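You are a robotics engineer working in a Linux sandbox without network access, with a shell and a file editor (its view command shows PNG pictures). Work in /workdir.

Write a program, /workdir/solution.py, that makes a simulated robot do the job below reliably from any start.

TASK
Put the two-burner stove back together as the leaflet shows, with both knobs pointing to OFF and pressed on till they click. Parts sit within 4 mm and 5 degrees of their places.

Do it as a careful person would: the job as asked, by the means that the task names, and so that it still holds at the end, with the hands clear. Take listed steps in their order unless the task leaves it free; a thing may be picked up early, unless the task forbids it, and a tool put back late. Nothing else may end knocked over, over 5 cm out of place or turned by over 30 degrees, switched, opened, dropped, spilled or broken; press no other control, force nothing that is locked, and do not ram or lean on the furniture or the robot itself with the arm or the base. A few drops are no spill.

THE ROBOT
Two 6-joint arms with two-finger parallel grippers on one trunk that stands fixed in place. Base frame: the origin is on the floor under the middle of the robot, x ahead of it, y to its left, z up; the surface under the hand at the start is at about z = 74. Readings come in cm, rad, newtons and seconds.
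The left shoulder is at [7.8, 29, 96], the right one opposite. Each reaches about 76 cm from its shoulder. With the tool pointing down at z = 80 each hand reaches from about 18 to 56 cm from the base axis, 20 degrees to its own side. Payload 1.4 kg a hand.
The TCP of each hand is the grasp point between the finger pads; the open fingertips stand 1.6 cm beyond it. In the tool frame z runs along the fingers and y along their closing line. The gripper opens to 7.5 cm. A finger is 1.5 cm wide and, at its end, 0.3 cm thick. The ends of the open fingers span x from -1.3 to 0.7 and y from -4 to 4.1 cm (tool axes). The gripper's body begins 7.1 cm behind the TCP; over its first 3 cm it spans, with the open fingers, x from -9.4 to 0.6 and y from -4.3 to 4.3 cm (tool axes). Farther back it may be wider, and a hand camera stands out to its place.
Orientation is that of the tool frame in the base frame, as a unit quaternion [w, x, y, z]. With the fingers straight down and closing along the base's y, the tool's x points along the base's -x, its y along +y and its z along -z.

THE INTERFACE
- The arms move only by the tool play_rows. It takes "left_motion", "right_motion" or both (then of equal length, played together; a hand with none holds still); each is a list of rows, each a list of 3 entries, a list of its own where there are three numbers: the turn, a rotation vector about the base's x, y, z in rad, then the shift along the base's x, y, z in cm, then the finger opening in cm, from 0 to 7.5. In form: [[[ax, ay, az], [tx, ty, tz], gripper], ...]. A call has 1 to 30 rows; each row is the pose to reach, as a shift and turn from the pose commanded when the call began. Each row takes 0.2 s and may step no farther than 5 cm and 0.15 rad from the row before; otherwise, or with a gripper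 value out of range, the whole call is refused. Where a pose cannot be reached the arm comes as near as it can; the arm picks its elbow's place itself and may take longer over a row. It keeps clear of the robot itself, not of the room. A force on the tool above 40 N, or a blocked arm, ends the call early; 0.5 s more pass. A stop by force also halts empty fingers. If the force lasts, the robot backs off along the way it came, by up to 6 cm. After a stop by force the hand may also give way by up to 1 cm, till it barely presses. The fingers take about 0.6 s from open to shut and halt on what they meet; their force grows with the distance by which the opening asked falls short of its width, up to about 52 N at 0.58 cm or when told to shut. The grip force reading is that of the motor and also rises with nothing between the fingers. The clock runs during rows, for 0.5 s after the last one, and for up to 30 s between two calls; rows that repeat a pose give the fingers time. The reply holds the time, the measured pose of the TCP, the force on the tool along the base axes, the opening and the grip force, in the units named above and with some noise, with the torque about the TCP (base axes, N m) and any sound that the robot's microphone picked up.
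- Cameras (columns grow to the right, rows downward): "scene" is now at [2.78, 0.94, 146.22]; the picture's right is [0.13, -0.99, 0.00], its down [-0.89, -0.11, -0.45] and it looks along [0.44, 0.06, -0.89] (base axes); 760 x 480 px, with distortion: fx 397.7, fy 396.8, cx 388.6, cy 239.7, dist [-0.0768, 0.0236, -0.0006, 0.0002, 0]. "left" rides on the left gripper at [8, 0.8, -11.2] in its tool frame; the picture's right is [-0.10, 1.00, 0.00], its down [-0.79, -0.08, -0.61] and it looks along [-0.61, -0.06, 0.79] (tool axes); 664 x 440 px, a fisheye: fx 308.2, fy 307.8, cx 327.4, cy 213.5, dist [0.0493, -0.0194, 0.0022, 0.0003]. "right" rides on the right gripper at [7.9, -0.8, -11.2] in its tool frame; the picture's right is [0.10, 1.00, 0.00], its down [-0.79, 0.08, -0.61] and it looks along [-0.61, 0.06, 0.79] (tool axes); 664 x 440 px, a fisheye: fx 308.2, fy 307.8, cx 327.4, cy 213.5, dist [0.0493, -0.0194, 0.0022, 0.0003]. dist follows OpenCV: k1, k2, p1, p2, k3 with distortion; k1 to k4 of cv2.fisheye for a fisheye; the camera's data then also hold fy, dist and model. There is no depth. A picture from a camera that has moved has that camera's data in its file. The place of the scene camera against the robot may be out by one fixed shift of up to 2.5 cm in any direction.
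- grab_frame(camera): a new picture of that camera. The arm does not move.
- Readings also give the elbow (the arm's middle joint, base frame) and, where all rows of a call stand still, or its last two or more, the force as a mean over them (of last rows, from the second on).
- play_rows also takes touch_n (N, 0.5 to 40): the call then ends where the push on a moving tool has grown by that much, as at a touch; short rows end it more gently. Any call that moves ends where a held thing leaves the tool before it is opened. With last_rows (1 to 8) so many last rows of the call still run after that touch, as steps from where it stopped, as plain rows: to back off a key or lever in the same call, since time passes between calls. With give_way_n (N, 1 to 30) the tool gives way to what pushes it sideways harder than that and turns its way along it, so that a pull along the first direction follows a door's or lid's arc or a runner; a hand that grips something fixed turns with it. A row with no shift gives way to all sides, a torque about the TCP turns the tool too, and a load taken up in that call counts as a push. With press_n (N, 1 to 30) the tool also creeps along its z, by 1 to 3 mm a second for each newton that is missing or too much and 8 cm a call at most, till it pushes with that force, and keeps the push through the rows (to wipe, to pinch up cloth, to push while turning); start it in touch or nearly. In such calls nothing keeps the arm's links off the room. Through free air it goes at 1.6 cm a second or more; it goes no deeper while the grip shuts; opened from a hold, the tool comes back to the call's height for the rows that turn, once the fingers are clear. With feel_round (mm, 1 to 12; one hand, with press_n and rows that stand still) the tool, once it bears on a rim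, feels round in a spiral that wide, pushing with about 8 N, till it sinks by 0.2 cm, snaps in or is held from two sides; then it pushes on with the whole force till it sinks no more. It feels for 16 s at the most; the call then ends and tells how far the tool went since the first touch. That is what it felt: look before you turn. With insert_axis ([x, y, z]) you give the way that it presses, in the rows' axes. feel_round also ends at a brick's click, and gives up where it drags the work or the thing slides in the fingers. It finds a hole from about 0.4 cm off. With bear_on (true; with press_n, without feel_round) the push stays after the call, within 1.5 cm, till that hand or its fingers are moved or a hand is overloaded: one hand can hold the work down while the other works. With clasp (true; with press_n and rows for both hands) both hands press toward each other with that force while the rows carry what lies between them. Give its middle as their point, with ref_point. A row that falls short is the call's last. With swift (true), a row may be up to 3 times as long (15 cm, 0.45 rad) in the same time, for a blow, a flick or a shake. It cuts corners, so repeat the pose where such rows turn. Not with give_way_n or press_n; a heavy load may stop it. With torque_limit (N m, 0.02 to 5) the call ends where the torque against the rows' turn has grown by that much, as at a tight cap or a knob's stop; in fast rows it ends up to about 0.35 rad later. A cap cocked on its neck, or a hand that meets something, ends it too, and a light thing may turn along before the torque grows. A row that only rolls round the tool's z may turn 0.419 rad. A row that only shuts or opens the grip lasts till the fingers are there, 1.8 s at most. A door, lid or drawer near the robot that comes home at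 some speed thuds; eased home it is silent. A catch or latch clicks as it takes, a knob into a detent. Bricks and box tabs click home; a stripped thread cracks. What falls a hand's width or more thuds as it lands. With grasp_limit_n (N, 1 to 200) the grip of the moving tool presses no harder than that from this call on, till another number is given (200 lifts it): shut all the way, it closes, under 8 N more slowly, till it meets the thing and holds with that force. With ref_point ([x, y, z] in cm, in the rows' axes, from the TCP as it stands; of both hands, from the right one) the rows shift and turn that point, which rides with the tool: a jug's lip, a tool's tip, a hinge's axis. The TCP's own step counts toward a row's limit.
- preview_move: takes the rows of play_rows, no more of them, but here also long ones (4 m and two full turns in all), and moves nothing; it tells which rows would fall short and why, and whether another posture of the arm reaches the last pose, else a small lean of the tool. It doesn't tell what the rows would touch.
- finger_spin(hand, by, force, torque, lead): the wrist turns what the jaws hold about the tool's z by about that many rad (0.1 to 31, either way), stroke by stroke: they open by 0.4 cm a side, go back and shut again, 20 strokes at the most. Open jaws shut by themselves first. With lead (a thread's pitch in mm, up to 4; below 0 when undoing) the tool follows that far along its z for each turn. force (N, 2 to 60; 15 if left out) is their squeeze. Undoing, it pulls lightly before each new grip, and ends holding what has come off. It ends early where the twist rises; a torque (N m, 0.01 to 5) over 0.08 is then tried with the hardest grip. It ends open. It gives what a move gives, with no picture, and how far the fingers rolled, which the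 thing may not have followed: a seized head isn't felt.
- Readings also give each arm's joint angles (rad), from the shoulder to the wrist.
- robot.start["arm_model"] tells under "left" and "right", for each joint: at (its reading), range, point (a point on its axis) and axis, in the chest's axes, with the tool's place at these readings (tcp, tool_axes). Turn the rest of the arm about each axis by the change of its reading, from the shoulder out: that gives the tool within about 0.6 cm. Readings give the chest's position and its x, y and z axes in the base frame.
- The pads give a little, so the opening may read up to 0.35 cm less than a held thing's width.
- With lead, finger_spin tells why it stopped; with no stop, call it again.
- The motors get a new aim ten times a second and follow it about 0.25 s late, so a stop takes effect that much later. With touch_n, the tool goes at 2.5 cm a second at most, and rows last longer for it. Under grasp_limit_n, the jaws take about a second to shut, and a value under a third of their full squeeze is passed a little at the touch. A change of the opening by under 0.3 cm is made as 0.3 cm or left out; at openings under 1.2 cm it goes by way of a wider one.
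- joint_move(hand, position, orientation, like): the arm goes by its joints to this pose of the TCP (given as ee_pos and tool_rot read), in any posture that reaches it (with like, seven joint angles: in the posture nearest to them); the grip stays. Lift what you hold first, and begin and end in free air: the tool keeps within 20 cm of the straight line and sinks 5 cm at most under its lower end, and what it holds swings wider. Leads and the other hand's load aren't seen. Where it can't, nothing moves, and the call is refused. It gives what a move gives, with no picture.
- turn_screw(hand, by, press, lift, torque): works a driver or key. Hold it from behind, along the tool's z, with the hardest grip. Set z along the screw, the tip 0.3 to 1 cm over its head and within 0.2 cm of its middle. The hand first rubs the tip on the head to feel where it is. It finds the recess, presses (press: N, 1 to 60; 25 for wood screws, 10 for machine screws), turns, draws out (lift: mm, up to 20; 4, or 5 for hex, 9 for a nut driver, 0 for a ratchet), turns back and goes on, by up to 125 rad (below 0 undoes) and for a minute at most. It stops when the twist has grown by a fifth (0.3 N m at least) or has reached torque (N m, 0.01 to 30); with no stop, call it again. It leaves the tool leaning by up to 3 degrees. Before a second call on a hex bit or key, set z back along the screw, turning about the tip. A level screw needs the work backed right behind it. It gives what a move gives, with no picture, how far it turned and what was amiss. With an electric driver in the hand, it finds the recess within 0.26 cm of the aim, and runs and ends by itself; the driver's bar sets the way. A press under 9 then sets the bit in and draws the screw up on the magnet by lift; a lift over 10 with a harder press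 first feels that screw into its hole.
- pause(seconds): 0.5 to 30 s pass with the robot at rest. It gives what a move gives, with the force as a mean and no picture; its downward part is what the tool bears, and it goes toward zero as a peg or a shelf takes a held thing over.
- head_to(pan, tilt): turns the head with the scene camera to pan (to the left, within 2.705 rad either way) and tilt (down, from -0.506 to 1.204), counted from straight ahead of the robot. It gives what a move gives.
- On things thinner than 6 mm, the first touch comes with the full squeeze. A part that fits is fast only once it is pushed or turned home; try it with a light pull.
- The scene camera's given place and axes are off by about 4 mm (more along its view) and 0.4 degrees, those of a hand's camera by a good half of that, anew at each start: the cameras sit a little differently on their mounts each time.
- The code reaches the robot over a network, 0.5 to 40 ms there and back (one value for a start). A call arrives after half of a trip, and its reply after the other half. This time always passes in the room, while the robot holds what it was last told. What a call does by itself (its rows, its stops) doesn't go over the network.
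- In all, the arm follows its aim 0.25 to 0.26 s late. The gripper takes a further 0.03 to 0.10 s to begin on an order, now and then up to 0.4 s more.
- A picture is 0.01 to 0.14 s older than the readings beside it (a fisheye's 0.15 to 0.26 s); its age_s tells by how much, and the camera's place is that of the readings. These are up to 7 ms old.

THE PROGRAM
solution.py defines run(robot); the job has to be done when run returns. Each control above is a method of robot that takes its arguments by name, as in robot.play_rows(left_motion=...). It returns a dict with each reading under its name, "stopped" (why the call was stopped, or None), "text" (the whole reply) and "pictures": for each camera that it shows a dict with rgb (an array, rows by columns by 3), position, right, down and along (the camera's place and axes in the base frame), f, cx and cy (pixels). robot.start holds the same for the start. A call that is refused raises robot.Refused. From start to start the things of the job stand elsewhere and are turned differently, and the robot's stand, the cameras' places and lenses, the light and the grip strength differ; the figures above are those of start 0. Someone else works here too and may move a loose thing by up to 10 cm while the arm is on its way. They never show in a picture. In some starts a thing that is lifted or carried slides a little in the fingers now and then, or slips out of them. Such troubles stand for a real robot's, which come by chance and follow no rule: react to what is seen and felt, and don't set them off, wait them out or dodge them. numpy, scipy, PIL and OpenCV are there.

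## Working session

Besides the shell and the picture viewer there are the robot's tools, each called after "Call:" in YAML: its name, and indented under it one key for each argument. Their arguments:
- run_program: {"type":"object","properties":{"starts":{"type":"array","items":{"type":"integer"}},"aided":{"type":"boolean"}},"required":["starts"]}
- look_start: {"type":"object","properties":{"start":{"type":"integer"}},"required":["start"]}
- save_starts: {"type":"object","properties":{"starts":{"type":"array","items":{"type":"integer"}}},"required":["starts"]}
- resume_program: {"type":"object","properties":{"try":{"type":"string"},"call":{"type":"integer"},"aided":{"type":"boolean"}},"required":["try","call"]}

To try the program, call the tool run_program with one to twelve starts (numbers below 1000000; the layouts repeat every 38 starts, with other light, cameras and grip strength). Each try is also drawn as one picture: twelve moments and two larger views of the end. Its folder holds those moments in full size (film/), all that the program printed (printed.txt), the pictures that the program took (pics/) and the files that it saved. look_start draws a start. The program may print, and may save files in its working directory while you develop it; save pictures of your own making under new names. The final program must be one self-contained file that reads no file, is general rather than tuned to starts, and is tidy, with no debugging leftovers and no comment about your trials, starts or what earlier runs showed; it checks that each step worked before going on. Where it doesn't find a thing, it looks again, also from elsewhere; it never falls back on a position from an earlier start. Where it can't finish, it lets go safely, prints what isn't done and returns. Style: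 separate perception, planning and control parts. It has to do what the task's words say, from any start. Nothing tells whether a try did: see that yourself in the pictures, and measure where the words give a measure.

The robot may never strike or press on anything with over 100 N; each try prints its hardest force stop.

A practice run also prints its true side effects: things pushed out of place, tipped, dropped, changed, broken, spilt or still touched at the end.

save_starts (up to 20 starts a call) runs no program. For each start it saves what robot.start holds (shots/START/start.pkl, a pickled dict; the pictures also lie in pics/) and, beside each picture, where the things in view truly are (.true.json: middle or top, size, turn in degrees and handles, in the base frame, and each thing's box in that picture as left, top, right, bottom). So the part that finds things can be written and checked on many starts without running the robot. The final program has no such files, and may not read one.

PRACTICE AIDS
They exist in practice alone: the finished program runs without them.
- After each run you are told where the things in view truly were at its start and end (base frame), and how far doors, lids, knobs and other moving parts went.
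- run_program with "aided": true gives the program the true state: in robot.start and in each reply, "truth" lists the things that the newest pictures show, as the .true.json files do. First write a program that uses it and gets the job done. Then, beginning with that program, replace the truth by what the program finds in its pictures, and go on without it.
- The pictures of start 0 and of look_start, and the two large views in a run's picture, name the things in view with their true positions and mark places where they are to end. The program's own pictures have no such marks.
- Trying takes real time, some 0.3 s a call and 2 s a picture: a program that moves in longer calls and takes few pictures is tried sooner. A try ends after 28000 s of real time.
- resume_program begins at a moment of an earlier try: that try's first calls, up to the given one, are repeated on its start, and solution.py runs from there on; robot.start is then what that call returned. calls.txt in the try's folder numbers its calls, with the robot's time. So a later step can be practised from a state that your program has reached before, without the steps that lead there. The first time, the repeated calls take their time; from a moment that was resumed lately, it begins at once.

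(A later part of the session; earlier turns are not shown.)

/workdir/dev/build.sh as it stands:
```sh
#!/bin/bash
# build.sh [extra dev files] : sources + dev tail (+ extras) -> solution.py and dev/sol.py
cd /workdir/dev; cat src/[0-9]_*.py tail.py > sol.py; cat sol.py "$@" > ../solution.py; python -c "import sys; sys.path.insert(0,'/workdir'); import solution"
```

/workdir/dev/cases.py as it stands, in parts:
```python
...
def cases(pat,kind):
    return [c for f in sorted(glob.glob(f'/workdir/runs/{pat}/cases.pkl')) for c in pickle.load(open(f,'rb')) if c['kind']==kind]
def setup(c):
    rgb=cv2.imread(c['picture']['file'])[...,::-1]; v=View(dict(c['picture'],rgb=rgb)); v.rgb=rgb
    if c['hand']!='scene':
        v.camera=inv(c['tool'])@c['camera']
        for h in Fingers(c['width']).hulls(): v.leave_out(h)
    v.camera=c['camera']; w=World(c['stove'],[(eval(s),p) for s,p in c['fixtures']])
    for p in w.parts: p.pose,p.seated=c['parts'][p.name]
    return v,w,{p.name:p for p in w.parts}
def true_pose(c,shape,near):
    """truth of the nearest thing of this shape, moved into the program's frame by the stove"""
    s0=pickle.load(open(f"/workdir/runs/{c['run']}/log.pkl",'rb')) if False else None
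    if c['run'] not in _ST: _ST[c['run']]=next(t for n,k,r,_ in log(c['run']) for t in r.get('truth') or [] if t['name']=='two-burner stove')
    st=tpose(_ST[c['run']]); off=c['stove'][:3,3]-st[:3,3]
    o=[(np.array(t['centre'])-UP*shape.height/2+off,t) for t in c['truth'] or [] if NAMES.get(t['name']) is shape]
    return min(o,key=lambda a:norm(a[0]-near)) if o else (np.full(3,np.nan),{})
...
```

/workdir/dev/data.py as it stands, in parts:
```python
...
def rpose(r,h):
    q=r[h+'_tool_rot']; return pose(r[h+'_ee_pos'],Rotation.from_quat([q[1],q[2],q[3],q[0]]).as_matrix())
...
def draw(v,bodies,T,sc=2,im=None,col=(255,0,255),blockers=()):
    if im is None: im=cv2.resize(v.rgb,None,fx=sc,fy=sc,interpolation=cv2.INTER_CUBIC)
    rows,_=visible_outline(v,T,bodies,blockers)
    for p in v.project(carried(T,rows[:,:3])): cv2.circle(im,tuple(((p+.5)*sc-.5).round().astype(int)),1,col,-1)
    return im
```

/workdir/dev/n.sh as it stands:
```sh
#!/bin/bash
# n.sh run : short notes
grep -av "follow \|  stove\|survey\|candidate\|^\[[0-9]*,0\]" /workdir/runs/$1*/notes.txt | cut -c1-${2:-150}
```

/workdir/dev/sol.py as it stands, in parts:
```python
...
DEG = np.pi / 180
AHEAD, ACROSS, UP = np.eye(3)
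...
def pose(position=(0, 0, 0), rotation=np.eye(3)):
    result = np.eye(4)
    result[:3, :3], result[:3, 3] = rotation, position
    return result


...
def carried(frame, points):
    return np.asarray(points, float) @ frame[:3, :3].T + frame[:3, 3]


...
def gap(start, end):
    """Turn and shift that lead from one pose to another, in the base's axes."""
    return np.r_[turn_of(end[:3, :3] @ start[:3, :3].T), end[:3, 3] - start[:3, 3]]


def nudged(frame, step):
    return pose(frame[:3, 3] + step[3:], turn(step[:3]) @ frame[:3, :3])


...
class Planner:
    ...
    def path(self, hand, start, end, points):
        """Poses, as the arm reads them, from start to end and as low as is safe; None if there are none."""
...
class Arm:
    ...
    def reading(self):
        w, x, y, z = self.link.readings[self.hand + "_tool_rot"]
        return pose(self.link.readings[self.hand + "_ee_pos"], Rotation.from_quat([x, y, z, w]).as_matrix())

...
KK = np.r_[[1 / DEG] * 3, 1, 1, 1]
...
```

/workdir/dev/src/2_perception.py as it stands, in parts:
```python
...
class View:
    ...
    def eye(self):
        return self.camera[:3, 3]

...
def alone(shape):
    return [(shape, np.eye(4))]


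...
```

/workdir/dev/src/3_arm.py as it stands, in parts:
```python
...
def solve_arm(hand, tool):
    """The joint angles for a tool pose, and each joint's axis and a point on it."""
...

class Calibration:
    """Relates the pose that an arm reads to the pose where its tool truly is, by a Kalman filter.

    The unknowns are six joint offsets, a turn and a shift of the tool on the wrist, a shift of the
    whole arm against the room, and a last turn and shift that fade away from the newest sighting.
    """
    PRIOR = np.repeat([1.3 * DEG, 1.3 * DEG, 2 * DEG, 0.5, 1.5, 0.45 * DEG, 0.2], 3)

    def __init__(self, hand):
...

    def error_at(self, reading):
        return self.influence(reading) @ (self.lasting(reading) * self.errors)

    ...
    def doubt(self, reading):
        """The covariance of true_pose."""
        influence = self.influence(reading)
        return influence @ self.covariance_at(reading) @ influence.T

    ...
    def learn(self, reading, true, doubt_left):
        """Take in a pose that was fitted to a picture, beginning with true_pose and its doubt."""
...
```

```bash
cd /workdir/dev; cat replay.py cases.py runlog.py mont.py data.py; cat /tmp/t4.py /tmp/t6.py; ls ../runs
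```

```text
"""replay.py run... : re-run a try's own program on its logged replies and save the perception cases."""
import sys,glob,pickle,types,os,numpy as np
from runlog import log
def replay(run):
    d=f'/workdir/runs/{run}'; L=log(run); m=types.ModuleType('m'); sys.modules['m']=m
    exec(compile(open(d+'/solution.py').read(),'old','exec'),m.__dict__)
    key={m.STOVE:'STOVE',m.TRAY:'TRAY',m.LEAFLET:'LEAFLET',m.PAN:'PAN',m.SUPPORT:'SUPPORT',m.KNOB:'KNOB'}
    for n in ('CUP','RING','CAP'):
        for s in m.SIDE: key[getattr(m,n)[s]]=f"{n}['{s}']"
    class R:
        i=0; pic=-1; last=None; Refused=RuntimeError
        start=pickle.load(open(d+'/start.pkl' if os.path.exists(d+'/start.pkl') else f"/workdir/shots/{run.split('start')[1]}/start.pkl",'rb'))
        def __getattr__(s,n):
            def f(**k):
                if R.i>=len(L) or L[R.i][0]!=n: raise KeyboardInterrupt(f'diverged at {R.i}')
                r=L[R.i][2]; R.i+=1
                if n=='grab_frame': R.pic+=1; R.picture=dict(r['pictures'][k['camera']]); R.cam=k['camera']; R.truth=r.get('truth')
                else: R.last=r
                return r
            return f
    job=m.Job(R()); C=[]
    def grab(kind,view,**k):
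        w=job.world
        C.append(dict(kind=kind,run=run,pic=R.pic,picture=R.picture,camera=view.camera.copy(),hand=R.cam,truth=R.truth,reading=job.arms[R.cam].reading if R.cam!='scene' else None,
            tool=job.arms[R.cam].tool if R.cam!='scene' else None,doubt=job.arms[R.cam].doubt if R.cam!='scene' else None,width=R.last.get(R.cam+'_gripper_width'),stove=w.stove.copy(),fixtures=[(key[s],p) for s,p in w.fixtures],
            parts={p.name:(None if p.pose is None else p.pose.copy(),p.seated) for p in w.parts},**k))
    fp,fo,su=m.find_part,m.follow_part,m.survey
    def find_part(view,world,part,*a,**k):
        grab('find',view,name=part.name); r=fp(view,world,part,*a,**k); C[-1]['result']=r; return r
    def follow_part(view,shape,expected,doubt,blockers=(),pivot=None):
        grab('follow',view,shape=key[shape],expected=expected,prior=doubt,blockers=[(key[s],p) for s,p in blockers],pivot=pivot); r=fo(view,shape,expected,doubt,blockers,pivot); C[-1]['result']=r; return r
    def survey(view,world,wanted):
        grab('survey',view,names=[p.name for p in wanted]); return su(view,world,wanted)
    m.find_part,m.follow_part,m.survey=find_part,follow_part,survey
    co=m.Arm.correct
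    def correct(arm,view,correction,left):
        cam=correction@view.camera; true=correction@arm.tool
        s=m.fit(view,m.alone(m.STOVE),np.linalg.inv(correction)@job.world.stove,m.spread(2,2,1,1),[(p.shape,np.linalg.inv(correction)@p.pose) for p in job.world.parts if p.pose is not None],arm.tool[:3,3],(2,2))
        if s.score: C.append(dict(kind='cal',run=run,pic=R.pic,hand=arm.hand,reading=arm.reading,true=job.world.stove@np.linalg.inv(s.pose)@arm.tool,cov=s.covariance,score=s.score,width=arm.width,model=arm.tool,joints=R.last[arm.hand+'_joint angles']))
        co(arm,view,correction,left)
    m.Arm.correct=correct
    try: job.run()
    except (KeyboardInterrupt,Exception) as e: print(run,R.i,len(L),repr(e)[:80])
    pickle.dump(C,open(d+'/cases.pkl','wb'))
if __name__=='__main__':
    for r in sys.argv[1:]: replay(r)
import pickle,glob,cv2
from data import *
def cases(pat,kind):
    return [c for f in sorted(glob.glob(f'/workdir/runs/{pat}/cases.pkl')) for c in pickle.load(open(f,'rb')) if c['kind']==kind]
def setup(c):
    rgb=cv2.imread(c['picture']['file'])[...,::-1]; v=View(dict(c['picture'],rgb=rgb)); v.rgb=rgb
    if c['hand']!='scene':
        v.camera=inv(c['tool'])@c['camera']
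        for h in Fingers(c['width']).hulls(): v.leave_out(h)
    v.camera=c['camera']; w=World(c['stove'],[(eval(s),p) for s,p in c['fixtures']])
    for p in w.parts: p.pose,p.seated=c['parts'][p.name]
    return v,w,{p.name:p for p in w.parts}
def true_pose(c,shape,near):
    """truth of the nearest thing of this shape, moved into the program's frame by the stove"""
    s0=pickle.load(open(f"/workdir/runs/{c['run']}/log.pkl",'rb')) if False else None
    if c['run'] not in _ST: _ST[c['run']]=next(t for n,k,r,_ in log(c['run']) for t in r.get('truth') or [] if t['name']=='two-burner stove')
    st=tpose(_ST[c['run']]); off=c['stove'][:3,3]-st[:3,3]
    o=[(np.array(t['centre'])-UP*shape.height/2+off,t) for t in c['truth'] or [] if NAMES.get(t['name']) is shape]
    return min(o,key=lambda a:norm(a[0]-near)) if o else (np.full(3,np.nan),{})
_ST={}
import pickle,glob,cv2,numpy as np
def log(run):
    d=glob.glob(f'/workdir/runs/{run}*')[0] if not glob.glob(f'/workdir/runs/{run}') else f'/workdir/runs/{run}'
    L=pickle.load(open(d+'/log.pkl','rb')); F=sorted(glob.glob(d+'/pics/*.png'),key=lambda f:int(f.split('/')[-1].split('_')[0]))[3:]
    class Lazy(dict):
        def __missing__(s,k): return cv2.imread(s['file'])[...,::-1]
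    i=0
    for n,k,r,_ in L:
        if n=='grab_frame':
            p=r['pictures'][k['camera']]; r['pictures'][k['camera']]=Lazy(p,file=F[i]); i+=1
    return L
import cv2,numpy as np,sys,glob,pickle
# usage: mont.py run cols scale crop(x0,y0,x1,y1|-) ids...   (ids = picture numbers as in notes.txt)
run,cols,sc,crop=sys.argv[1],int(sys.argv[2]),float(sys.argv[3]),sys.argv[4]
from runlog import log; L=log(run)
P=[(k['camera'],r['pictures'][k['camera']]) for n,k,r,_ in L if n=='grab_frame']
ims=[]
for i in sys.argv[5:]:
    cam,im=P[int(i)]; im=im['rgb'][...,::-1]
    im=np.ascontiguousarray(im[::-1,::-1]) if cam!='scene' else cv2.resize(im,(664,440))
    if crop!='-':
        x0,y0,x1,y1=map(int,crop.split(',')); im=im[y0:y1,x0:x1]
    im=cv2.resize(im,None,fx=sc,fy=sc,interpolation=cv2.INTER_CUBIC if sc>1 else cv2.INTER_AREA)
    cv2.putText(im,i,(5,18),0,0.6,(0,255,255),2); ims.append(im)
while len(ims)%cols: ims.append(ims[0]*0)
cv2.imwrite('/tmp/a.png',np.vstack([np.hstack(ims[i:i+cols]) for i in range(0,len(ims),cols)]))
import pickle,glob,numpy as np,cv2
from sol import *
NAMES={'drip pan':PAN,'large burner cup':CUP['left'],'small burner cup':CUP['right'],'large flame ring':RING['left'],'small flame ring':RING['right'],'large burner cap':CAP['left'],'small burner cap':CAP['right'],'pan support':SUPPORT,'stove knob':KNOB}
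def rpose(r,h):
    q=r[h+'_tool_rot']; return pose(r[h+'_ee_pos'],Rotation.from_quat([q[1],q[2],q[3],q[0]]).as_matrix())
from runlog import log
def load(run,only=None):
    L=log(run); out=[]; last=None
    for name,k,r,cmd in L:
        if 'left_ee_pos' in r: last=r
        if name=='grab_frame':
            if only is not None and len(out) not in only: out.append(None); continue
            v=View(r['pictures'][k['camera']]); v.rgb=r['pictures'][k['camera']]['rgb']; v.cam=k['camera']; v.read=last; v.truth=r.get('truth')
            if v.cam!='scene': v.tool=rpose(last,v.cam); v.g=last[v.cam+'_gripper_width']
            out.append(v)
    return out
def tpose(t):
    if t['name']=='two-burner stove':
        T=upright(np.r_[t['centre'][:2],80.2],(t['yaw']+90)*DEG); return T@pose((-.9,0,0))
    return upright(np.r_[t['centre'][:2],t.get('foot_top_z',[t['centre'][2]-t.get('size',[0,0,0])[2]/2])[0]],(t.get('yaw',0)+90)*DEG)
def draw(v,bodies,T,sc=2,im=None,col=(255,0,255),blockers=()):
    if im is None: im=cv2.resize(v.rgb,None,fx=sc,fy=sc,interpolation=cv2.INTER_CUBIC)
    rows,_=visible_outline(v,T,bodies,blockers)
    for p in v.project(carried(T,rows[:,:3])): cv2.circle(im,tuple(((p+.5)*sc-.5).round().astype(int)),1,col,-1)
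    return im
import sys; sys.path.insert(0,'/workdir/dev')
from cases import *
for c in cases('014*','find'):
    v,w,P=setup(c); p=P[c['name']]; r=c['result']; tp,t=true_pose(c,p.shape,p.pose[:3,3])
    if r is None or norm(r[:3,3]-tp)>.8: print(c['run'][4:],c['pic'],c['name'],'exp-true',p.pose[:3,3]-tp,'res-true',None if r is None else r[:3,3]-tp,'sd',np.sqrt(np.diag(c['doubt']))*KK)
import sys; sys.path.insert(0,'/workdir/dev')
from cases import *
from scipy.optimize import minimize
def torques(hand,T):
    a,ax,pt=solve_arm(hand,T)
    masses=[(pt[2],1.2,2),(pt[3],1.0,3),(pt[4],.4,5),(carried(T,(0,0,-10)),.9,6)]
    return np.array([sum(m*.0981*ax[j]@np.cross(p-pt[j],-UP) for p,m,last in masses if j<last) for j in range(6)])
REF=torques('left',pose((41,30,86),tool_rotation(0))); print('ref',REF)
def feats(hand,T):
    j=Calibration(hand).influence(T)[:,:15]; return np.c_[j,(j[:,:6]*(torques(hand,T)-REF))[:,1:5]]
def skew(v): return np.cross(np.eye(3),v)
sets={}
for c in cases('01[34]*','cal'):
    if c['score']>.55: sets.setdefault((c['run'],c['hand']),[]).append((c['pic'],c['reading'],np.eye(6),gap(c['reading'],c['true']),c['cov']))
for c in cases('01[34]*','follow'):
    if c['result'] is None or c['pivot'] is not None: continue
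    p=c['result'][:3,3]; tp,t=true_pose(c,eval(c['shape']),p)
    if not norm(p-tp)<3 or p[2]>c['stove'][2,3]-3: continue
    A=np.c_[skew(p-c['tool'][:3,3]).T,np.eye(3)]
    assert np.allclose(A[:,:3]@[1,0,0],np.cross([1,0,0],p-c['tool'][:3,3]))
    sets[c['run'],c['hand']].append((c['pic'],c['reading'],A,A@gap(c['reading'],c['tool'])+tp-p,np.eye(3)*.15**2))
D=[]
for k,S in sets.items():
    S.sort(key=lambda s:s[0]); n=len(S)
    A=[s[2] for s in S]; from scipy.linalg import block_diag
    G=np.array([[gap(a[1],b[1]) for a in S] for b in S])
    D.append(dict(k=k,A=block_diag(*A),J=np.vstack([s[2]@feats(k[1],s[1]) for s in S]),y=np.concatenate([s[3] for s in S]),R=block_diag(*[s[4] for s in S]),dr=norm(G[...,:3],axis=2),dp=norm(G[...,3:],axis=2),n=n,sz=[len(a) for a in A]))
names='j1 j2 j3 j4 j5 j6 turn shift base f2 f3 f4 f5 lrot lpos Lr Lp wrot wpos'.split()
x0=np.log([.7,.6,.7,2.5,2,2,1,.3,1.5,.04,.1,.2,.3,.3,.12,.7,22,.1,.05])
def build(d,x):
    h=np.exp(x[:19]); mu=np.r_[np.zeros(15),x[19:23]*DEG*.1]
    sd=np.r_[h[:6]*DEG,[h[6]*DEG]*3,[h[7]]*3,[h[8]]*3,h[9:13]*DEG]
    K=np.kron(np.exp(-(d['dr']/h[15])**2-(d['dp']/h[16])**2),np.diag(np.repeat([h[13]*DEG,h[14]],3)**2))+np.kron(np.eye(d['n']),np.diag(np.repeat([h[17]*DEG,h[18]],3)**2))
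    return d['y']-d['J']@mu,(d['J']*sd**2)@d['J'].T+d['A']@K@d['A'].T+d['R']
def nll(x):
    t=0
    for d in D:
        r,K=build(d,x); L=np.linalg.cholesky(K); t+=.5*(np.linalg.solve(L,r)**2).sum()+np.log(np.diag(L)).sum()
    return t+.5*((x[:19]-x0)**2).sum()
o=minimize(nll,np.r_[x0,1,.5,5,3],method='L-BFGS-B',options=dict(maxiter=40))
print({n:round(float(v),3) for n,v in zip(names,np.exp(o.x))},'flex mean',o.x[19:]*.1)
E_=[]
for d in D:
    r,K=build(d,o.x); e=np.cumsum([0]+d['sz'])
    for i,s in enumerate(d['sz']):
        if s==3:
            a=slice(0,e[i]); b=slice(e[i],e[i+1]); E_.append(r[b]-K[b,a]@np.linalg.solve(K[a,a],r[a]))
E_=np.array(E_); print(len(E_),'tray prediction rms',np.sqrt((E_**2).mean(0)),'max',np.abs(E_).max(0))
002_start2
004_start2
005_start10
006_start18
006_start9
007_start12
007_start15
007_start16
007_start20
007_start25
007_start4
007_start7
007_start8
008_start0
009_start0
010_start0
011_start0
012_start0
013_start0
014_start10
014_start11
014_start12
014_start13
014_start2
014_start3
014_start5
014_start6
```

```bash
cd /workdir/dev; rm -rf src_v2; cp -r src src_v2; python - <<'E'
import re
p='src/3_arm.py'; s=open(p).read()
a=s.index('class Calibration:'); b=s.index('    def error_at(self, reading):')
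s=s[:a]+'''def weight_torques(axes, points, tool):
    """Roughly what the arm's own weight puts on each joint, in N m."""
    loads = [(points[2], 1.2, 2), (points[3], 1.0, 3), (points[4], 0.4, 5), (carried(tool, -10 * UP), 0.9, 6)]
    return sum(0.0981 * mass * (axes * np.cross(UP, place - points)).sum(1) * (np.arange(6) < joints)
               for place, mass, joints in loads)


class Calibration:
    """Relates the pose that an arm reads to the pose where its tool truly is, by a Kalman filter.

    The unknowns are six joint offsets, how far each joint gives under load, a turn and a shift of
    the tool on the wrist, the same against the room, and the same near the newest sighting only.
    """
    PRIOR = np.r_[np.array([0.55, 0.2, 0.3, 2.5, 1.7, 2.6]) * DEG, np.array([0.01, 0.01, 0.03, 0.07, 0.14, 0.01]) * DEG,
                  np.repeat([0.15 * DEG, 0.15, 0.5 * DEG, 1.1, 0.2 * DEG, 0.12], 3)]
    USUAL_GIVE = np.array([0, 0.05, 0, 0.5, 0.41, 0]) * DEG
    USUAL_TORQUES = np.array([0, 9.65, 4.97, -0.38, 0, 0])

    def __init__(self, hand):
        self.hand, self.sighted_at = hand, np.eye(4)
        self.errors, self.covariance = np.r_[np.zeros(6), self.USUAL_GIVE, np.zeros(18)], np.diag(self.PRIOR ** 2)

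    def influence(self, reading):
        _, axes, points = solve_arm(self.hand, reading)
        joints = np.c_[axes, np.cross(axes, reading[:3, 3] - points)].T
        return np.c_[joints, joints * (weight_torques(axes, points, reading) - self.USUAL_TORQUES),
                     np.kron(np.eye(2), reading[:3, :3]), np.eye(6), np.eye(6)]

    def lasting(self, reading):
        """For each unknown, the share of it that still holds at this reading."""
        step = gap(self.sighted_at, reading)
        return np.r_[np.ones(24), np.full(6, 0.96 * np.exp(-(norm(step[:3]) / 0.7) ** 2 - (norm(step[3:]) / 22) ** 2))]

'''+s[b:]
open(p,'w').write(s)
E
./build.sh; cat > /tmp/t7.py <<'E'
import sys; sys.path.insert(0,'/workdir/dev')
from cases import *
def skew(v): return np.cross(np.eye(3),v)
sets={}
for c in cases('01[34]*','cal'):
    if c['score']>.55: sets.setdefault((c['run'],c['hand']),[]).append((c['pic'],'cal',c))
for c in cases('01[34]*','follow'):
    if c['result'] is None or c['pivot'] is not None: continue
    p=c['result'][:3,3]; tp,t=true_pose(c,eval(c['shape']),p)
    if not norm(p-tp)<3 or p[2]>c['stove'][2,3]-3: continue
    sets[c['run'],c['hand']].append((c['pic'],'tray',(c,p,tp)))
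E1,E2,E3=[],[],[]
for k,S in sets.items():
    S.sort(key=lambda s:s[0]); K=Calibration(k[1])
    for n,(pic,kind,c) in enumerate(S):
        if kind=='cal':
            d=K.doubt(c['reading']); pr=K.true_pose(c['reading']); g=gap(pr,c['true'])
            left=inv(inv(d)+inv(c['cov'])); post=nudged(pr,left@inv(c['cov'])@g)
            if n>=4: E1.append(g*KK); E3.append(gap(c['model'],c['true'])*KK)
            K.learn(c['reading'],post,left)
        else:
            c,p,tp=c; q=carried(K.true_pose(c['reading'])@inv(c['tool']),p); E2.append(np.r_[q-tp,p-tp,np.sqrt(np.diag(K.doubt(c['reading'])))[3:]])
for E_ in (E1,E3,E2):
    E_=np.array(E_); print(len(E_),np.sqrt((E_**2).mean(0)),np.abs(E_).max(0))
E
python /tmp/t7.py
```

```text
153 [0.16 0.24 0.13 0.08 0.09 0.08] [0.53 1.08 0.39 0.38 0.28 0.31]
153 [0.3  0.26 0.18 0.12 0.11 0.12] [0.86 1.11 0.8  0.56 0.52 0.39]
45 [0.27 0.26 0.27 0.48 0.33 0.23 0.24 0.2  0.17] [0.62 0.69 0.57 1.83 0.74 0.47 0.44 0.29 0.22]
```

```bash
cd /workdir/dev; time python /tmp/t4.py; cat > /tmp/t8.py <<'E'
import sys; sys.path.insert(0,'/workdir/dev')
from cases import *
ims=[]
for c in cases('014*','find'):
    if c['result'] is None:
        v,w,P=setup(c); p=P[c['name']]; tp,t=true_pose(c,p.shape,p.pose[:3,3])
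        im=draw(v,alone(p.shape),pose(tp),1)[::-1,::-1].copy(); cv2.putText(im,c['run'][4:]+' %d'%c['pic'],(5,18),0,.6,(255,255,0),2); ims.append(im)
ims=ims[:9]
while len(ims)%3: ims.append(ims[0]*0)
cv2.imwrite('/tmp/a.png',cv2.resize(np.vstack([np.hstack(ims[i:i+3]) for i in range(0,len(ims),3)])[...,::-1],None,fx=.8,fy=.8,interpolation=cv2.INTER_AREA))
E
python /tmp/t8.py
```

```text
start10 17 right drip pan exp-true [ 0.1  -0.13  0.  ] res-true None sd [1.06 0.78 0.89 0.79 0.82 0.48]
start11 32 small burner cup exp-true [ 0.2  -0.31  0.05] res-true [ 1.05 -0.05 -0.06] sd [0.51 0.54 0.51 0.31 0.32 0.29]
start11 56 large burner cap exp-true [-0.32 -0.08  0.  ] res-true None sd [0.49 0.51 0.46 0.28 0.24 0.25]
start12 17 right drip pan exp-true [-0.25 -0.02  0.  ] res-true None sd [0.82 0.63 0.67 0.79 0.64 0.37]
start12 19 right drip pan exp-true [-0.25 -0.01  0.  ] res-true None sd [0.82 0.63 0.67 0.78 0.64 0.37]
start12 21 right drip pan exp-true [-0.25 -0.    0.  ] res-true None sd [0.82 0.63 0.67 0.79 0.64 0.37]
start12 23 right drip pan exp-true [-0.24 -0.02  0.  ] res-true None sd [0.82 0.63 0.67 0.79 0.64 0.37]
start12 25 right drip pan exp-true [-0.25 -0.    0.  ] res-true None sd [0.82 0.63 0.67 0.79 0.64 0.37]
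start13 73 small flame ring exp-true [ 0.43  0.23 -0.13] res-true None sd [0.4  0.4  0.39 0.19 0.18 0.19]
start13 75 small flame ring exp-true [ 1.36 -0.17 -1.65] res-true None sd [0.42 0.41 0.41 0.2  0.19 0.2 ]
start13 77 small flame ring exp-true [ 1.36 -0.17 -1.65] res-true None sd [0.42 0.41 0.41 0.2  0.19 0.2 ]
start2 9 left drip pan exp-true [-0.08  0.02  0.  ] res-true [-1.11  0.23  0.27] sd [0.53 0.73 0.66 0.51 0.4  0.37]
start2 16 right drip pan exp-true [ 0.13 -0.15 -0.1 ] res-true [-0.59 -0.57 -0.01] sd [0.53 0.73 0.66 0.52 0.41 0.35]
start2 31 small burner cup exp-true [0.08 0.11 0.05] res-true [ 0.55  0.71 -0.08] sd [0.54 0.52 0.51 0.33 0.35 0.26]
start3 21 right drip pan exp-true [ 0.37 -0.07  0.  ] res-true None sd [0.8  0.56 0.65 0.77 0.6  0.38]
start3 23 right drip pan exp-true [ 0.38 -0.08  0.  ] res-true None sd [0.8  0.56 0.64 0.77 0.6  0.38]
start3 25 right drip pan exp-true [ 0.38 -0.08  0.  ] res-true None sd [0.8  0.57 0.64 0.77 0.6  0.38]
start3 27 right drip pan exp-true [ 0.38 -0.08  0.  ] res-true None sd [0.8  0.56 0.64 0.77 0.6  0.38]
start5 17 right drip pan exp-true [ 0.01 -0.04  0.  ] res-true None sd [0.75 0.61 0.62 0.7  0.64 0.38]
start5 19 right drip pan exp-true [-0.04 -0.06  0.  ] res-true None sd [0.75 0.61 0.63 0.7  0.64 0.38]
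start5 21 right drip pan exp-true [-0.03 -0.06  0.  ] res-true None sd [0.75 0.61 0.62 0.7  0.64 0.38]
start5 23 right drip pan exp-true [-0.04 -0.06  0.  ] res-true None sd [0.75 0.61 0.62 0.7  0.64 0.38]
start5 25 right drip pan exp-true [-0.04 -0.06  0.  ] res-true None sd [0.75 0.61 0.62 0.7  0.64 0.38]
start6 9 left drip pan exp-true [-0.06  0.2   0.  ] res-true [-1.66  0.28  0.37] sd [0.53 0.7  0.64 0.47 0.42 0.37]
start6 10 left drip pan exp-true [-1.66  0.28  0.37] res-true None sd [0.53 0.7  0.64 0.47 0.43 0.38]
start6 12 left drip pan exp-true [-0.06  0.2   0.  ] res-true [-1.67  0.33  0.38] sd [0.53 0.7  0.64 0.47 0.42 0.37]
start6 13 left drip pan exp-true [-1.67  0.33  0.38] res-true [-1.71  0.24  0.39] sd [0.53 0.7  0.64 0.47 0.43 0.37]
start6 35 small burner cup exp-true [0.16 0.22 0.05] res-true [ 1.99 -0.33  0.32] sd [0.63 0.71 0.5  0.29 0.32 0.25]
start6 37 small burner cup exp-true [ 0.61  0.41 -0.02] res-true [ 1.65 -0.03 -0.09] sd [0.63 0.71 0.5  0.29 0.32 0.25]
start6 38 small burner cup exp-true [ 4.35  1.67 -0.09] res-true [ 0.91  0.35 -0.29] sd [0.52 0.53 0.5  0.28 0.34 0.25]
real	0m3.385s
user	0m3.186s
sys	0m0.349s
```

View /tmp/a.png

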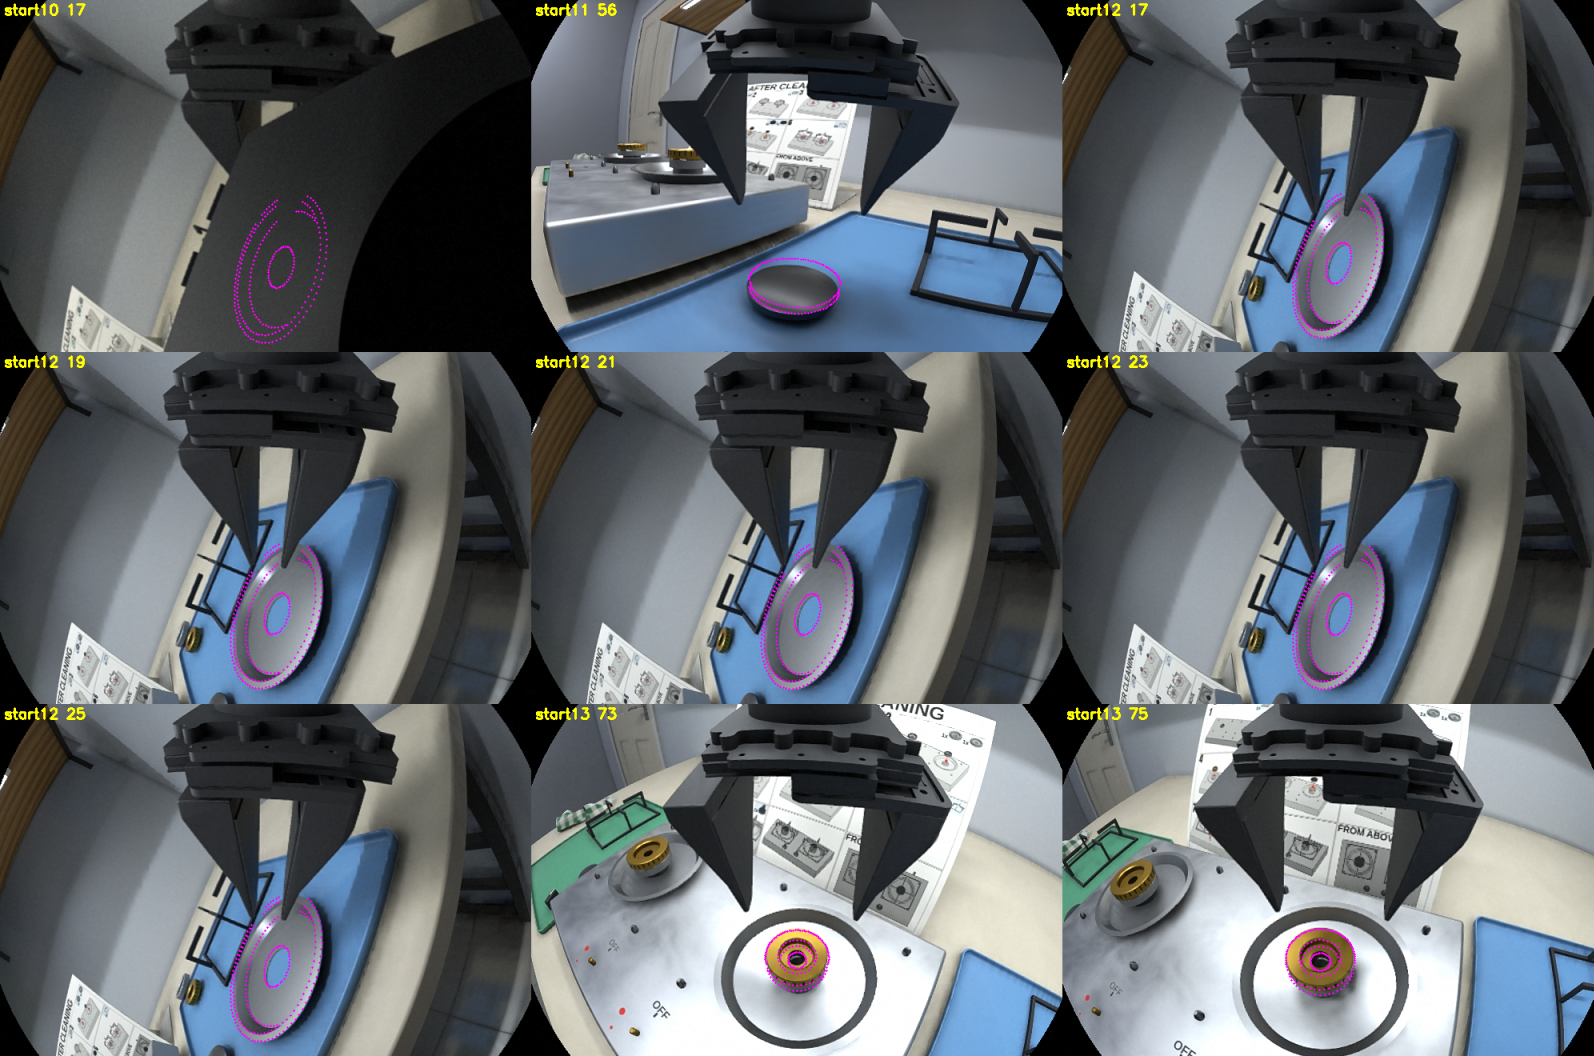

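```bash
cd /workdir/dev; ls /tmp/*.py; ls ../shots | tr '\n' ' '; head -30 /tmp/t1.py /tmp/t2.py /tmp/t3.py 2>/dev/null | cut -c1-220; ./n.sh 014_start13 170 | sed -n '20,200p' | tail -60
```

```text
/tmp/t.py
/tmp/t2.py
/tmp/t3.py
/tmp/t4.py
/tmp/t5.py
/tmp/t6.py
/tmp/t7.py
/tmp/t8.py
0 1 10 11 12 13 14 15 16 17 18 19 2 20 21 22 23 24 25 3 4 5 6 7 8 9 ==> /tmp/t2.py <==
import pickle,glob,numpy as np,cv2
np.set_printoptions(precision=2,suppress=True,linewidth=200)
R=pickle.load(open(glob.glob('/workdir/runs/012*/R.pkl')[0],'rb'))
im=np.full((690,1050,3),255,np.uint8)
for i,n in enumerate(('far','own','knob')):
    for j,ax in enumerate((2,0,1)):
        a=R[n,'ramp',ax]; c=np.cumsum([-.12]*12+[.12]*12); a=a-np.outer(c,np.eye(3)[ax])
        x0,y0=10+350*j,115+230*i
        for y in (-.5,0,.5): cv2.line(im,(x0,int(y0-y*160)),(x0+330,int(y0-y*160)),(200,200,200),1)
        for k,col in enumerate(((0,0,255),(0,160,0),(255,0,0))):
            cv2.polylines(im,[np.c_[x0+14*np.arange(24),y0-160*a[:,k]].astype(np.int32)],False,col,2)
        cv2.putText(im,f'{n} ramp {"rtz"[ax]}',(x0,y0-95),0,.5,(0,0,0))
cv2.imwrite('/tmp/a.png',im)
for k,v in R.items():
    if k[1]=='ilc': print(k[0],k[2],k[3],'mean',v.mean(0),'sd',v.std(0))

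==> /tmp/t3.py <==
import json,glob,numpy as np
for s in range(26):
    T={}
    for f in glob.glob(f'shots/{s}/pics/*.true.json'):
        d=json.load(open(f)); d=d if isinstance(d,list) else d.get('things',d)
        for t in d: T[t['name'],t['centre'][1]<0 if t['name'] in('pan support','drip pan') else 0]=t
    if ('blue stove tray',0) not in T: print(s,'no tray'); continue
    tr=T['blue stove tray',0]; a=np.radians(tr['yaw']+90); R=np.array([[np.cos(a),-np.sin(a)],[np.sin(a),np.cos(a)]])
    out=[]
    for n,r in (('large burner cup',2.9),('small flame ring',2.4)):
        if (n,0) not in T: out.append(n+' ?'); continue
        c=np.array(T[n,0]['centre']); l=(c[:2]-tr['centre'][:2])@R; d=np.hypot(c[0]-6,c[1]+30)
        if l[0]>16 or d>63: out.append(f"{n.split()[-1]} in tray {l[0]:.1f},{l[1]:.1f} gap {l[0]-19.5-r:.1f} d {d:.1f}")
    if out:
        sp=T.get(('pan support',True)); print(s,'tray',tr['centre'][:2],tr['yaw']+90,out,'sup',((np.array(sp['centre'][:2])-tr['centre'][:2])@R).round(1) if sp else '')
[144,36] SETBACK it isn't where it was 7.36
[146,36] == large burner cup right final cost 1.70 tilt 32.00 yaws 0.15 44.54
[149,37] SETBACK it isn't where it was 7.36
[151,37] == large burner cup right final cost 1.71 tilt 32.00 yaws -15.00 44.54
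[160,39]   grip [ 0.23 -0.06 -0.04 -0.05 -0.04  0.02] False width 5.60 5.80
[163,40]       T large burner cup [55.2, -32.1, 77.8] 1
[163,40]   in hand [-1.22  0.27  0.1  -0.02  0.    0.01]
[167,41]       T large burner cup [45.6, 13.8, 88.9] 0
[173,42]       T large burner cup [46.0, 13.9, 83.0] 0
[173,42]   servo [-0.92  0.83 -0.06 -0.11 -0.2   0.11]
[176,43]   servo [ 1.06 -1.03 -0.1   0.13  0.05 -0.19]
[181,44]   servo [ 0.19 -0.13  0.06  0.03  0.05  0.13]
[184,45]       T large burner cup [46.0, 13.9, 81.5] 1
[184,45]   down [ 0.25  0.11 -0.07  0.07  0.1  -0.05] False [-3.5, -4.5, 0.6]
[188,46]   placed [ 3.32 12.09  0.14  1.  ] True
[188,46] == small burner cup left final cost 1.23 tilt 27.00 yaws -15.00 -45.46
[199,48]   grip [ 0.21 -0.21  0.07 -0.17 -0.06  0.02] False width 4.48 4.60
[202,49]       T small burner cup [58.2, 30.1, 78.2] 1
[202,49]   in hand [-0.14  1.3   0.04  0.07 -0.02  0.02]
[206,50]       T small burner cup [45.6, -9.8, 88.7] 0
[211,51]       T small burner cup [45.6, -10.1, 82.9] 1
[211,51]   servo [-0.84  0.11  0.16  0.03 -0.05  0.12]
[214,52]       T small burner cup [45.6, -10.1, 81.5] 0
[214,52]   down [ 0.47  0.45  0.11  0.03 -0.03 -0.07] False [1.7, -3.3, 3.2]
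[218,53]   placed [  3.24 -12.06   0.09   1.  ] True
[218,53] == large flame ring left final cost 0.59 tilt 8.00 yaws 73.95 -30.46
[227,55]   grip [-0.15  0.1   0.1  -0.09 -0.06  0.  ] False width 5.88 6.00
[230,56]       T large flame ring [46.2, 32.3, 77.9] 0
[230,56]   in hand [ 1.59  0.54  0.12 -0.16  0.17  0.12]
[234,57]       T large flame ring [46.0, 13.7, 90.0] 1
[238,58]       T large flame ring [45.8, 13.8, 84.0] 1
[238,58]   servo [1.62 1.99 0.35 0.01 0.23 0.17]
[243,59]   servo [-1.38 -1.48  0.01  0.05 -0.03 -0.08]
[244,59]    !! play_rows stopped in row 4 (left hand): the force on the tool changed by as much as was asked []
[246,60]       T large flame ring [45.6, 14.1, 83.3] 1
[246,60]   down [-0.21  0.01  0.13 -0.26  0.15  0.36] True [-3.7, 1.3, 0.5]
[251,61]   servo [-1.63 -0.85 -0.08 -0.06 -0.14  0.04]
[254,62]   servo [ 0.27 -0.51 -0.01  0.06  0.05  0.29]
[257,63]   down [-0.49 -0.1   0.01  0.   -0.02  0.03] False [-0.3, 0.4, 0.2]
[261,64]       T large flame ring [45.9, 14.0, 82.7] 0
[261,64]   placed [ 3.1  12.15  1.66  1.  ] True
[261,64] == small flame ring right final cost 1.64 tilt 32.00 yaws -0.00 29.54
[266,65] SETBACK it isn't where it was 6.40
[268,65] == small flame ring right final cost 2.08 tilt 36.00 yaws 0.00 29.54
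[277,67]   grip [-0.14 -0.03 -0.16 -0.   -0.09 -0.11] False width 4.68 4.80
[280,68]       T small flame ring [67.5, -31.9, 77.1] 1
[280,68]   in hand [-0.55 -0.02  0.04  0.03 -0.    0.17]
[283,69]       T small flame ring [45.6, -10.6, 89.6] 1
[288,70]       T small flame ring [45.6, -10.0, 84.0] 0
[288,70]   servo [ 0.02 -0.12  0.01  0.02 -0.09 -0.11]
[291,71]       T small flame ring [45.7, -10.0, 82.8] 1
[291,71]   down [ 0.09  0.05 -0.05  0.08  0.07  0.05] False [-1.4, -0.1, 4.0]
[295,72]   placed [  3.53 -11.66   1.52   1.  ] False
[295,72] == small flame ring right final cost 0.10 tilt 8.00 yaws 29.54 29.54
[298,73] SETBACK it isn't where it was 6.40
[304,74] == small flame ring right final cost 1.92 tilt 8.00 yaws 15.00 29.54
[308,75] SETBACK it isn't where it was 6.40
[314,76] == small flame ring right final cost 1.92 tilt 8.00 yaws 15.00 29.54
[318,77] SETBACK it isn't where it was 6.40
[320,77] cpu 80.46
```

```bash
cd /workdir/dev; grep -a "^\[\(29[0-9]\|30[0-9]\|14[0-9]\)," ../runs/014_start13/notes.txt | cut -c1-160; python mont.py 014_start13 3 1.6 180,130,480,400 35 36 37 70 71 72
```

```text
[141,35]   candidate large burner cup [ 48.42 -28.91  74.74] 0.81 1.00
[144,36]       T large burner cup [55.4, -32.0, 75.4] 0
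[144,36]   follow Socket [-0.81 -1.41  0.06  0.39  0.42  0.96] 0.14 1.00
[144,36] SETBACK it isn't where it was 7.36
[146,36] == large burner cup right final cost 1.70 tilt 32.00 yaws 0.15 44.54
[149,37]   candidate large burner cup [ 55.64 -30.06  75.13] 0.65 1.00
[149,37] SETBACK it isn't where it was 7.36
[291,71]       T small flame ring [45.7, -10.0, 82.8] 1
[291,71]   follow Socket [-0.06  0.37 -0.04 -0.02 -0.03  0.01] 0.71 0.70
[291,71]   stove [ 0.01  0.01  0.14 -0.02  0.08  0.06] 0.47 0.26 sd [0.03 0.04 0.02]
[291,71]   down [ 0.09  0.05 -0.05  0.08  0.07  0.05] False [-1.4, -0.1, 4.0]
[295,72]   stove [-0.08 -0.02  0.23 -0.02  0.19 -0.09] 0.71 0.37 sd [0.03 0.03 0.03]
[295,72]   follow Socket [-0.61  0.82 -0.    0.29  0.37 -0.15] 0.83 0.97
[295,72]   placed [  3.53 -11.66   1.52   1.  ] False
[295,72] == small flame ring right final cost 0.10 tilt 8.00 yaws 29.54 29.54
[298,73]   candidate small flame ring [45.8  -7.5  82.36] 0.87 0.97
[298,73]   candidate small flame ring [ 58.04 -11.74  82.46] 0.41 0.65
[298,73]   candidate small flame ring [56.6  -2.05 82.3 ] 0.41 1.00
[298,73]   candidate small flame ring [58.48 -1.87 82.22] 0.36 1.00
[298,73]   candidate small flame ring [44.49 -7.78 82.12] 0.20 1.00
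[298,73] SETBACK it isn't where it was 6.40
[304,74] survey small flame ring [46.92 -7.88] 0.39 [0.39]
[304,74] == small flame ring right final cost 1.92 tilt 8.00 yaws 15.00 29.54
[308,75]   candidate small flame ring [45.96 -7.5  82.15] 0.77 0.65
[308,75]   candidate small flame ring [58.15 -1.04 80.94] 0.43 0.95
[308,75]   candidate small flame ring [59.54 -6.65 80.82] 0.37 1.00
[308,75]   candidate small flame ring [ 52.99 -21.47  80.89] 0.14 1.00
[308,75]   candidate small flame ring [45.55 -8.11 80.89] 0.34 0.17
[308,75] SETBACK it isn't where it was 6.40
```

View /tmp/a.png

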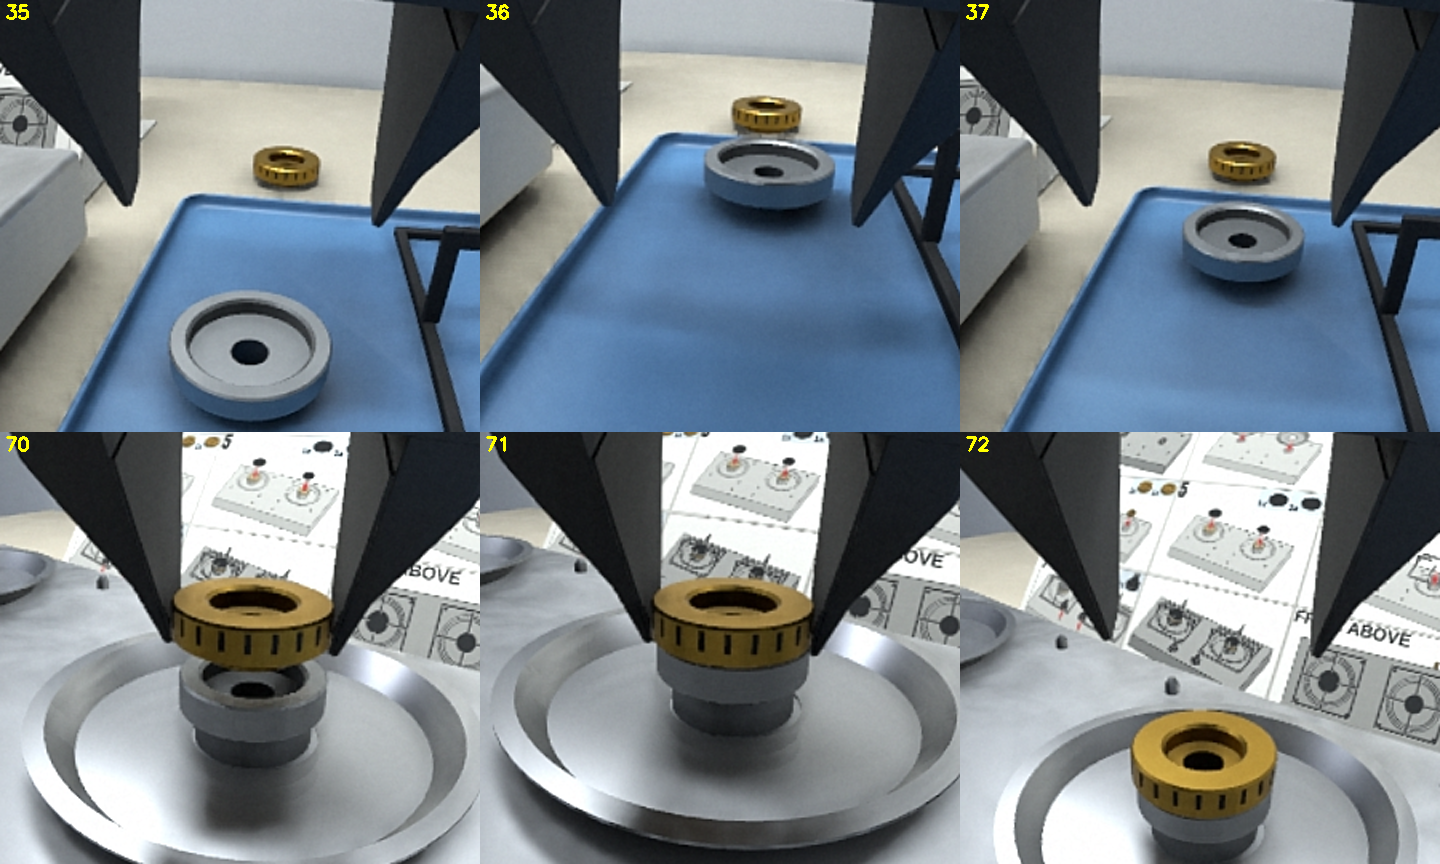

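```bash
cd /workdir/dev; ./n.sh 014_start10 260 | tail -14; cat > /tmp/t9.py <<'E'
import sys; sys.path.insert(0,'/workdir/dev')
from cases import *
L=log('014_start10')
for i,(n,k,r,_) in enumerate(L):
    if 'right_ee_pos' in r and i>64 and i<74: print(i,n,r['right_ee_pos'],r['right_joint angles'],r['right_elbow'],(r['stopped'] or '')[:50]); T=rpose(r,'right'); print('   wrist',solve_arm('right',T)[2][3:5].round(1).tolist(),'cam',carried(T,(8,-.8,-11.2)))
E
python /tmp/t9.py; ls ../runs/014_start10 ../runs/014_start10/film
```

```text
[70,16]    !! play_rows  ["right hand out of reach, approached as far as the arm can: row 9 (row 9: the arm would meet the robot's body; short by 0.3 cm and 0.017 rad)"]
[70,16] SETBACK out of reach 1.48
[72,16] == right drip pan right final cost 1.88 tilt 56.00 yaws 30.03 105.59
[75,17] SETBACK it isn't where it was 1.48
[80,18] == right drip pan right final cost 1.87 tilt 56.00 yaws 28.98 105.59
[81,18]    !! play_rows  ["right hand out of reach, approached as far as the arm can: row 9 (row 9: the arm would meet the robot's body; short by 0.6 cm and 0.035 rad)"]
[81,18] SETBACK out of reach 1.48
[83,18] == right drip pan right final cost 1.87 tilt 56.00 yaws 28.98 105.59
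[84,18]    !! play_rows  ["right hand out of reach, approached as far as the arm can: row 3 (row 3: the arm would meet the robot's body; short by 1.0 cm and 0.0 rad)"]
[84,18] SETBACK out of reach 1.48
[86,18] == right drip pan right final cost 1.87 tilt 56.00 yaws 28.98 105.59
[87,18]    !! play_rows  ["right hand out of reach, approached as far as the arm can: row 3 (row 3: the arm would meet the robot's body; short by 0.9 cm and 0.0 rad)"]
[87,18] SETBACK out of reach 1.48
[89,18] cpu 38.11
65 pause [14.09, -50.05, 99.04] [-1.187, -0.045, 0.0, 1.829, 1.358, 1.573, 0.005] [6.27, -30.71, 122.42] 
   wrist [[15.8, -54.1, 123.1], [15.7, -54.1, 115.7]] cam [ 10.41 -42.91 110.25]
67 play_rows [14.09, -50.04, 99.04] [-1.187, -0.045, 0.0, 1.829, 1.358, 1.573, 0.005] [6.27, -30.71, 122.42] 
   wrist [[15.8, -54.1, 123.1], [15.7, -54.1, 115.7]] cam [ 10.41 -42.9  110.25]
68 play_rows [14.09, -50.04, 99.04] [-1.187, -0.045, 0.0, 1.829, 1.358, 1.573, 0.005] [6.27, -30.71, 122.42] 
   wrist [[15.8, -54.1, 123.1], [15.7, -54.1, 115.7]] cam [ 10.41 -42.9  110.25]
69 play_rows [20.69, -43.9, 81.75] [-1.363, 0.459, 0.0, 2.346, 0.712, 0.695, -0.473] [8.81, -43.4, 119.71] 
   wrist [[11.6, -56.8, 98.6], [11.1, -54.1, 91.7]] cam [  8.54 -41.45  87.78]
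70 play_rows [20.69, -43.94, 81.64] [-1.363, 0.468, 0.0, 2.342, 0.712, 0.693, -0.475] [8.9, -43.6, 119.62] 
   wrist [[11.6, -56.9, 98.4], [11.1, -54.2, 91.5]] cam [  8.52 -41.53  87.65]
71 play_rows [20.83, -43.92, 85.38] [-1.36, 0.337, 0.0, 2.314, 0.866, 0.691, -0.473] [8.3, -40.5, 120.91] 
   wrist [[11.8, -56.9, 102.1], [11.2, -54.2, 95.2]] cam [  8.64 -41.54  91.37]
72 play_rows [21.12, -43.84, 81.68] [-1.353, 0.478, 0.0, 2.339, 0.709, 0.668, -0.485] [9.1, -43.81, 119.4] 
   wrist [[11.9, -56.9, 98.2], [11.3, -54.2, 91.3]] cam [  8.79 -41.53  87.4 ]
73 pause [21.12, -43.83, 81.68] [-1.353, 0.478, 0.0, 2.339, 0.709, 0.668, -0.485] [9.1, -43.81, 119.4] 
   wrist [[11.9, -56.9, 98.2], [11.3, -54.2, 91.3]] cam [  8.79 -41.52  87.4 ]
../runs/014_start10:
calls.txt
cases.pkl
film
film.png
log.pkl
notes.txt
pics
printed.txt
solution.py

../runs/014_start10/film:
00_0s.png
01_12s.png
02_40s.png
03_54s.png
04_66s.png
05_82s.png
06_96s.png
07_115s.png
08_131s.png
09_148s.png
10_164s.png
11_174s.png
```

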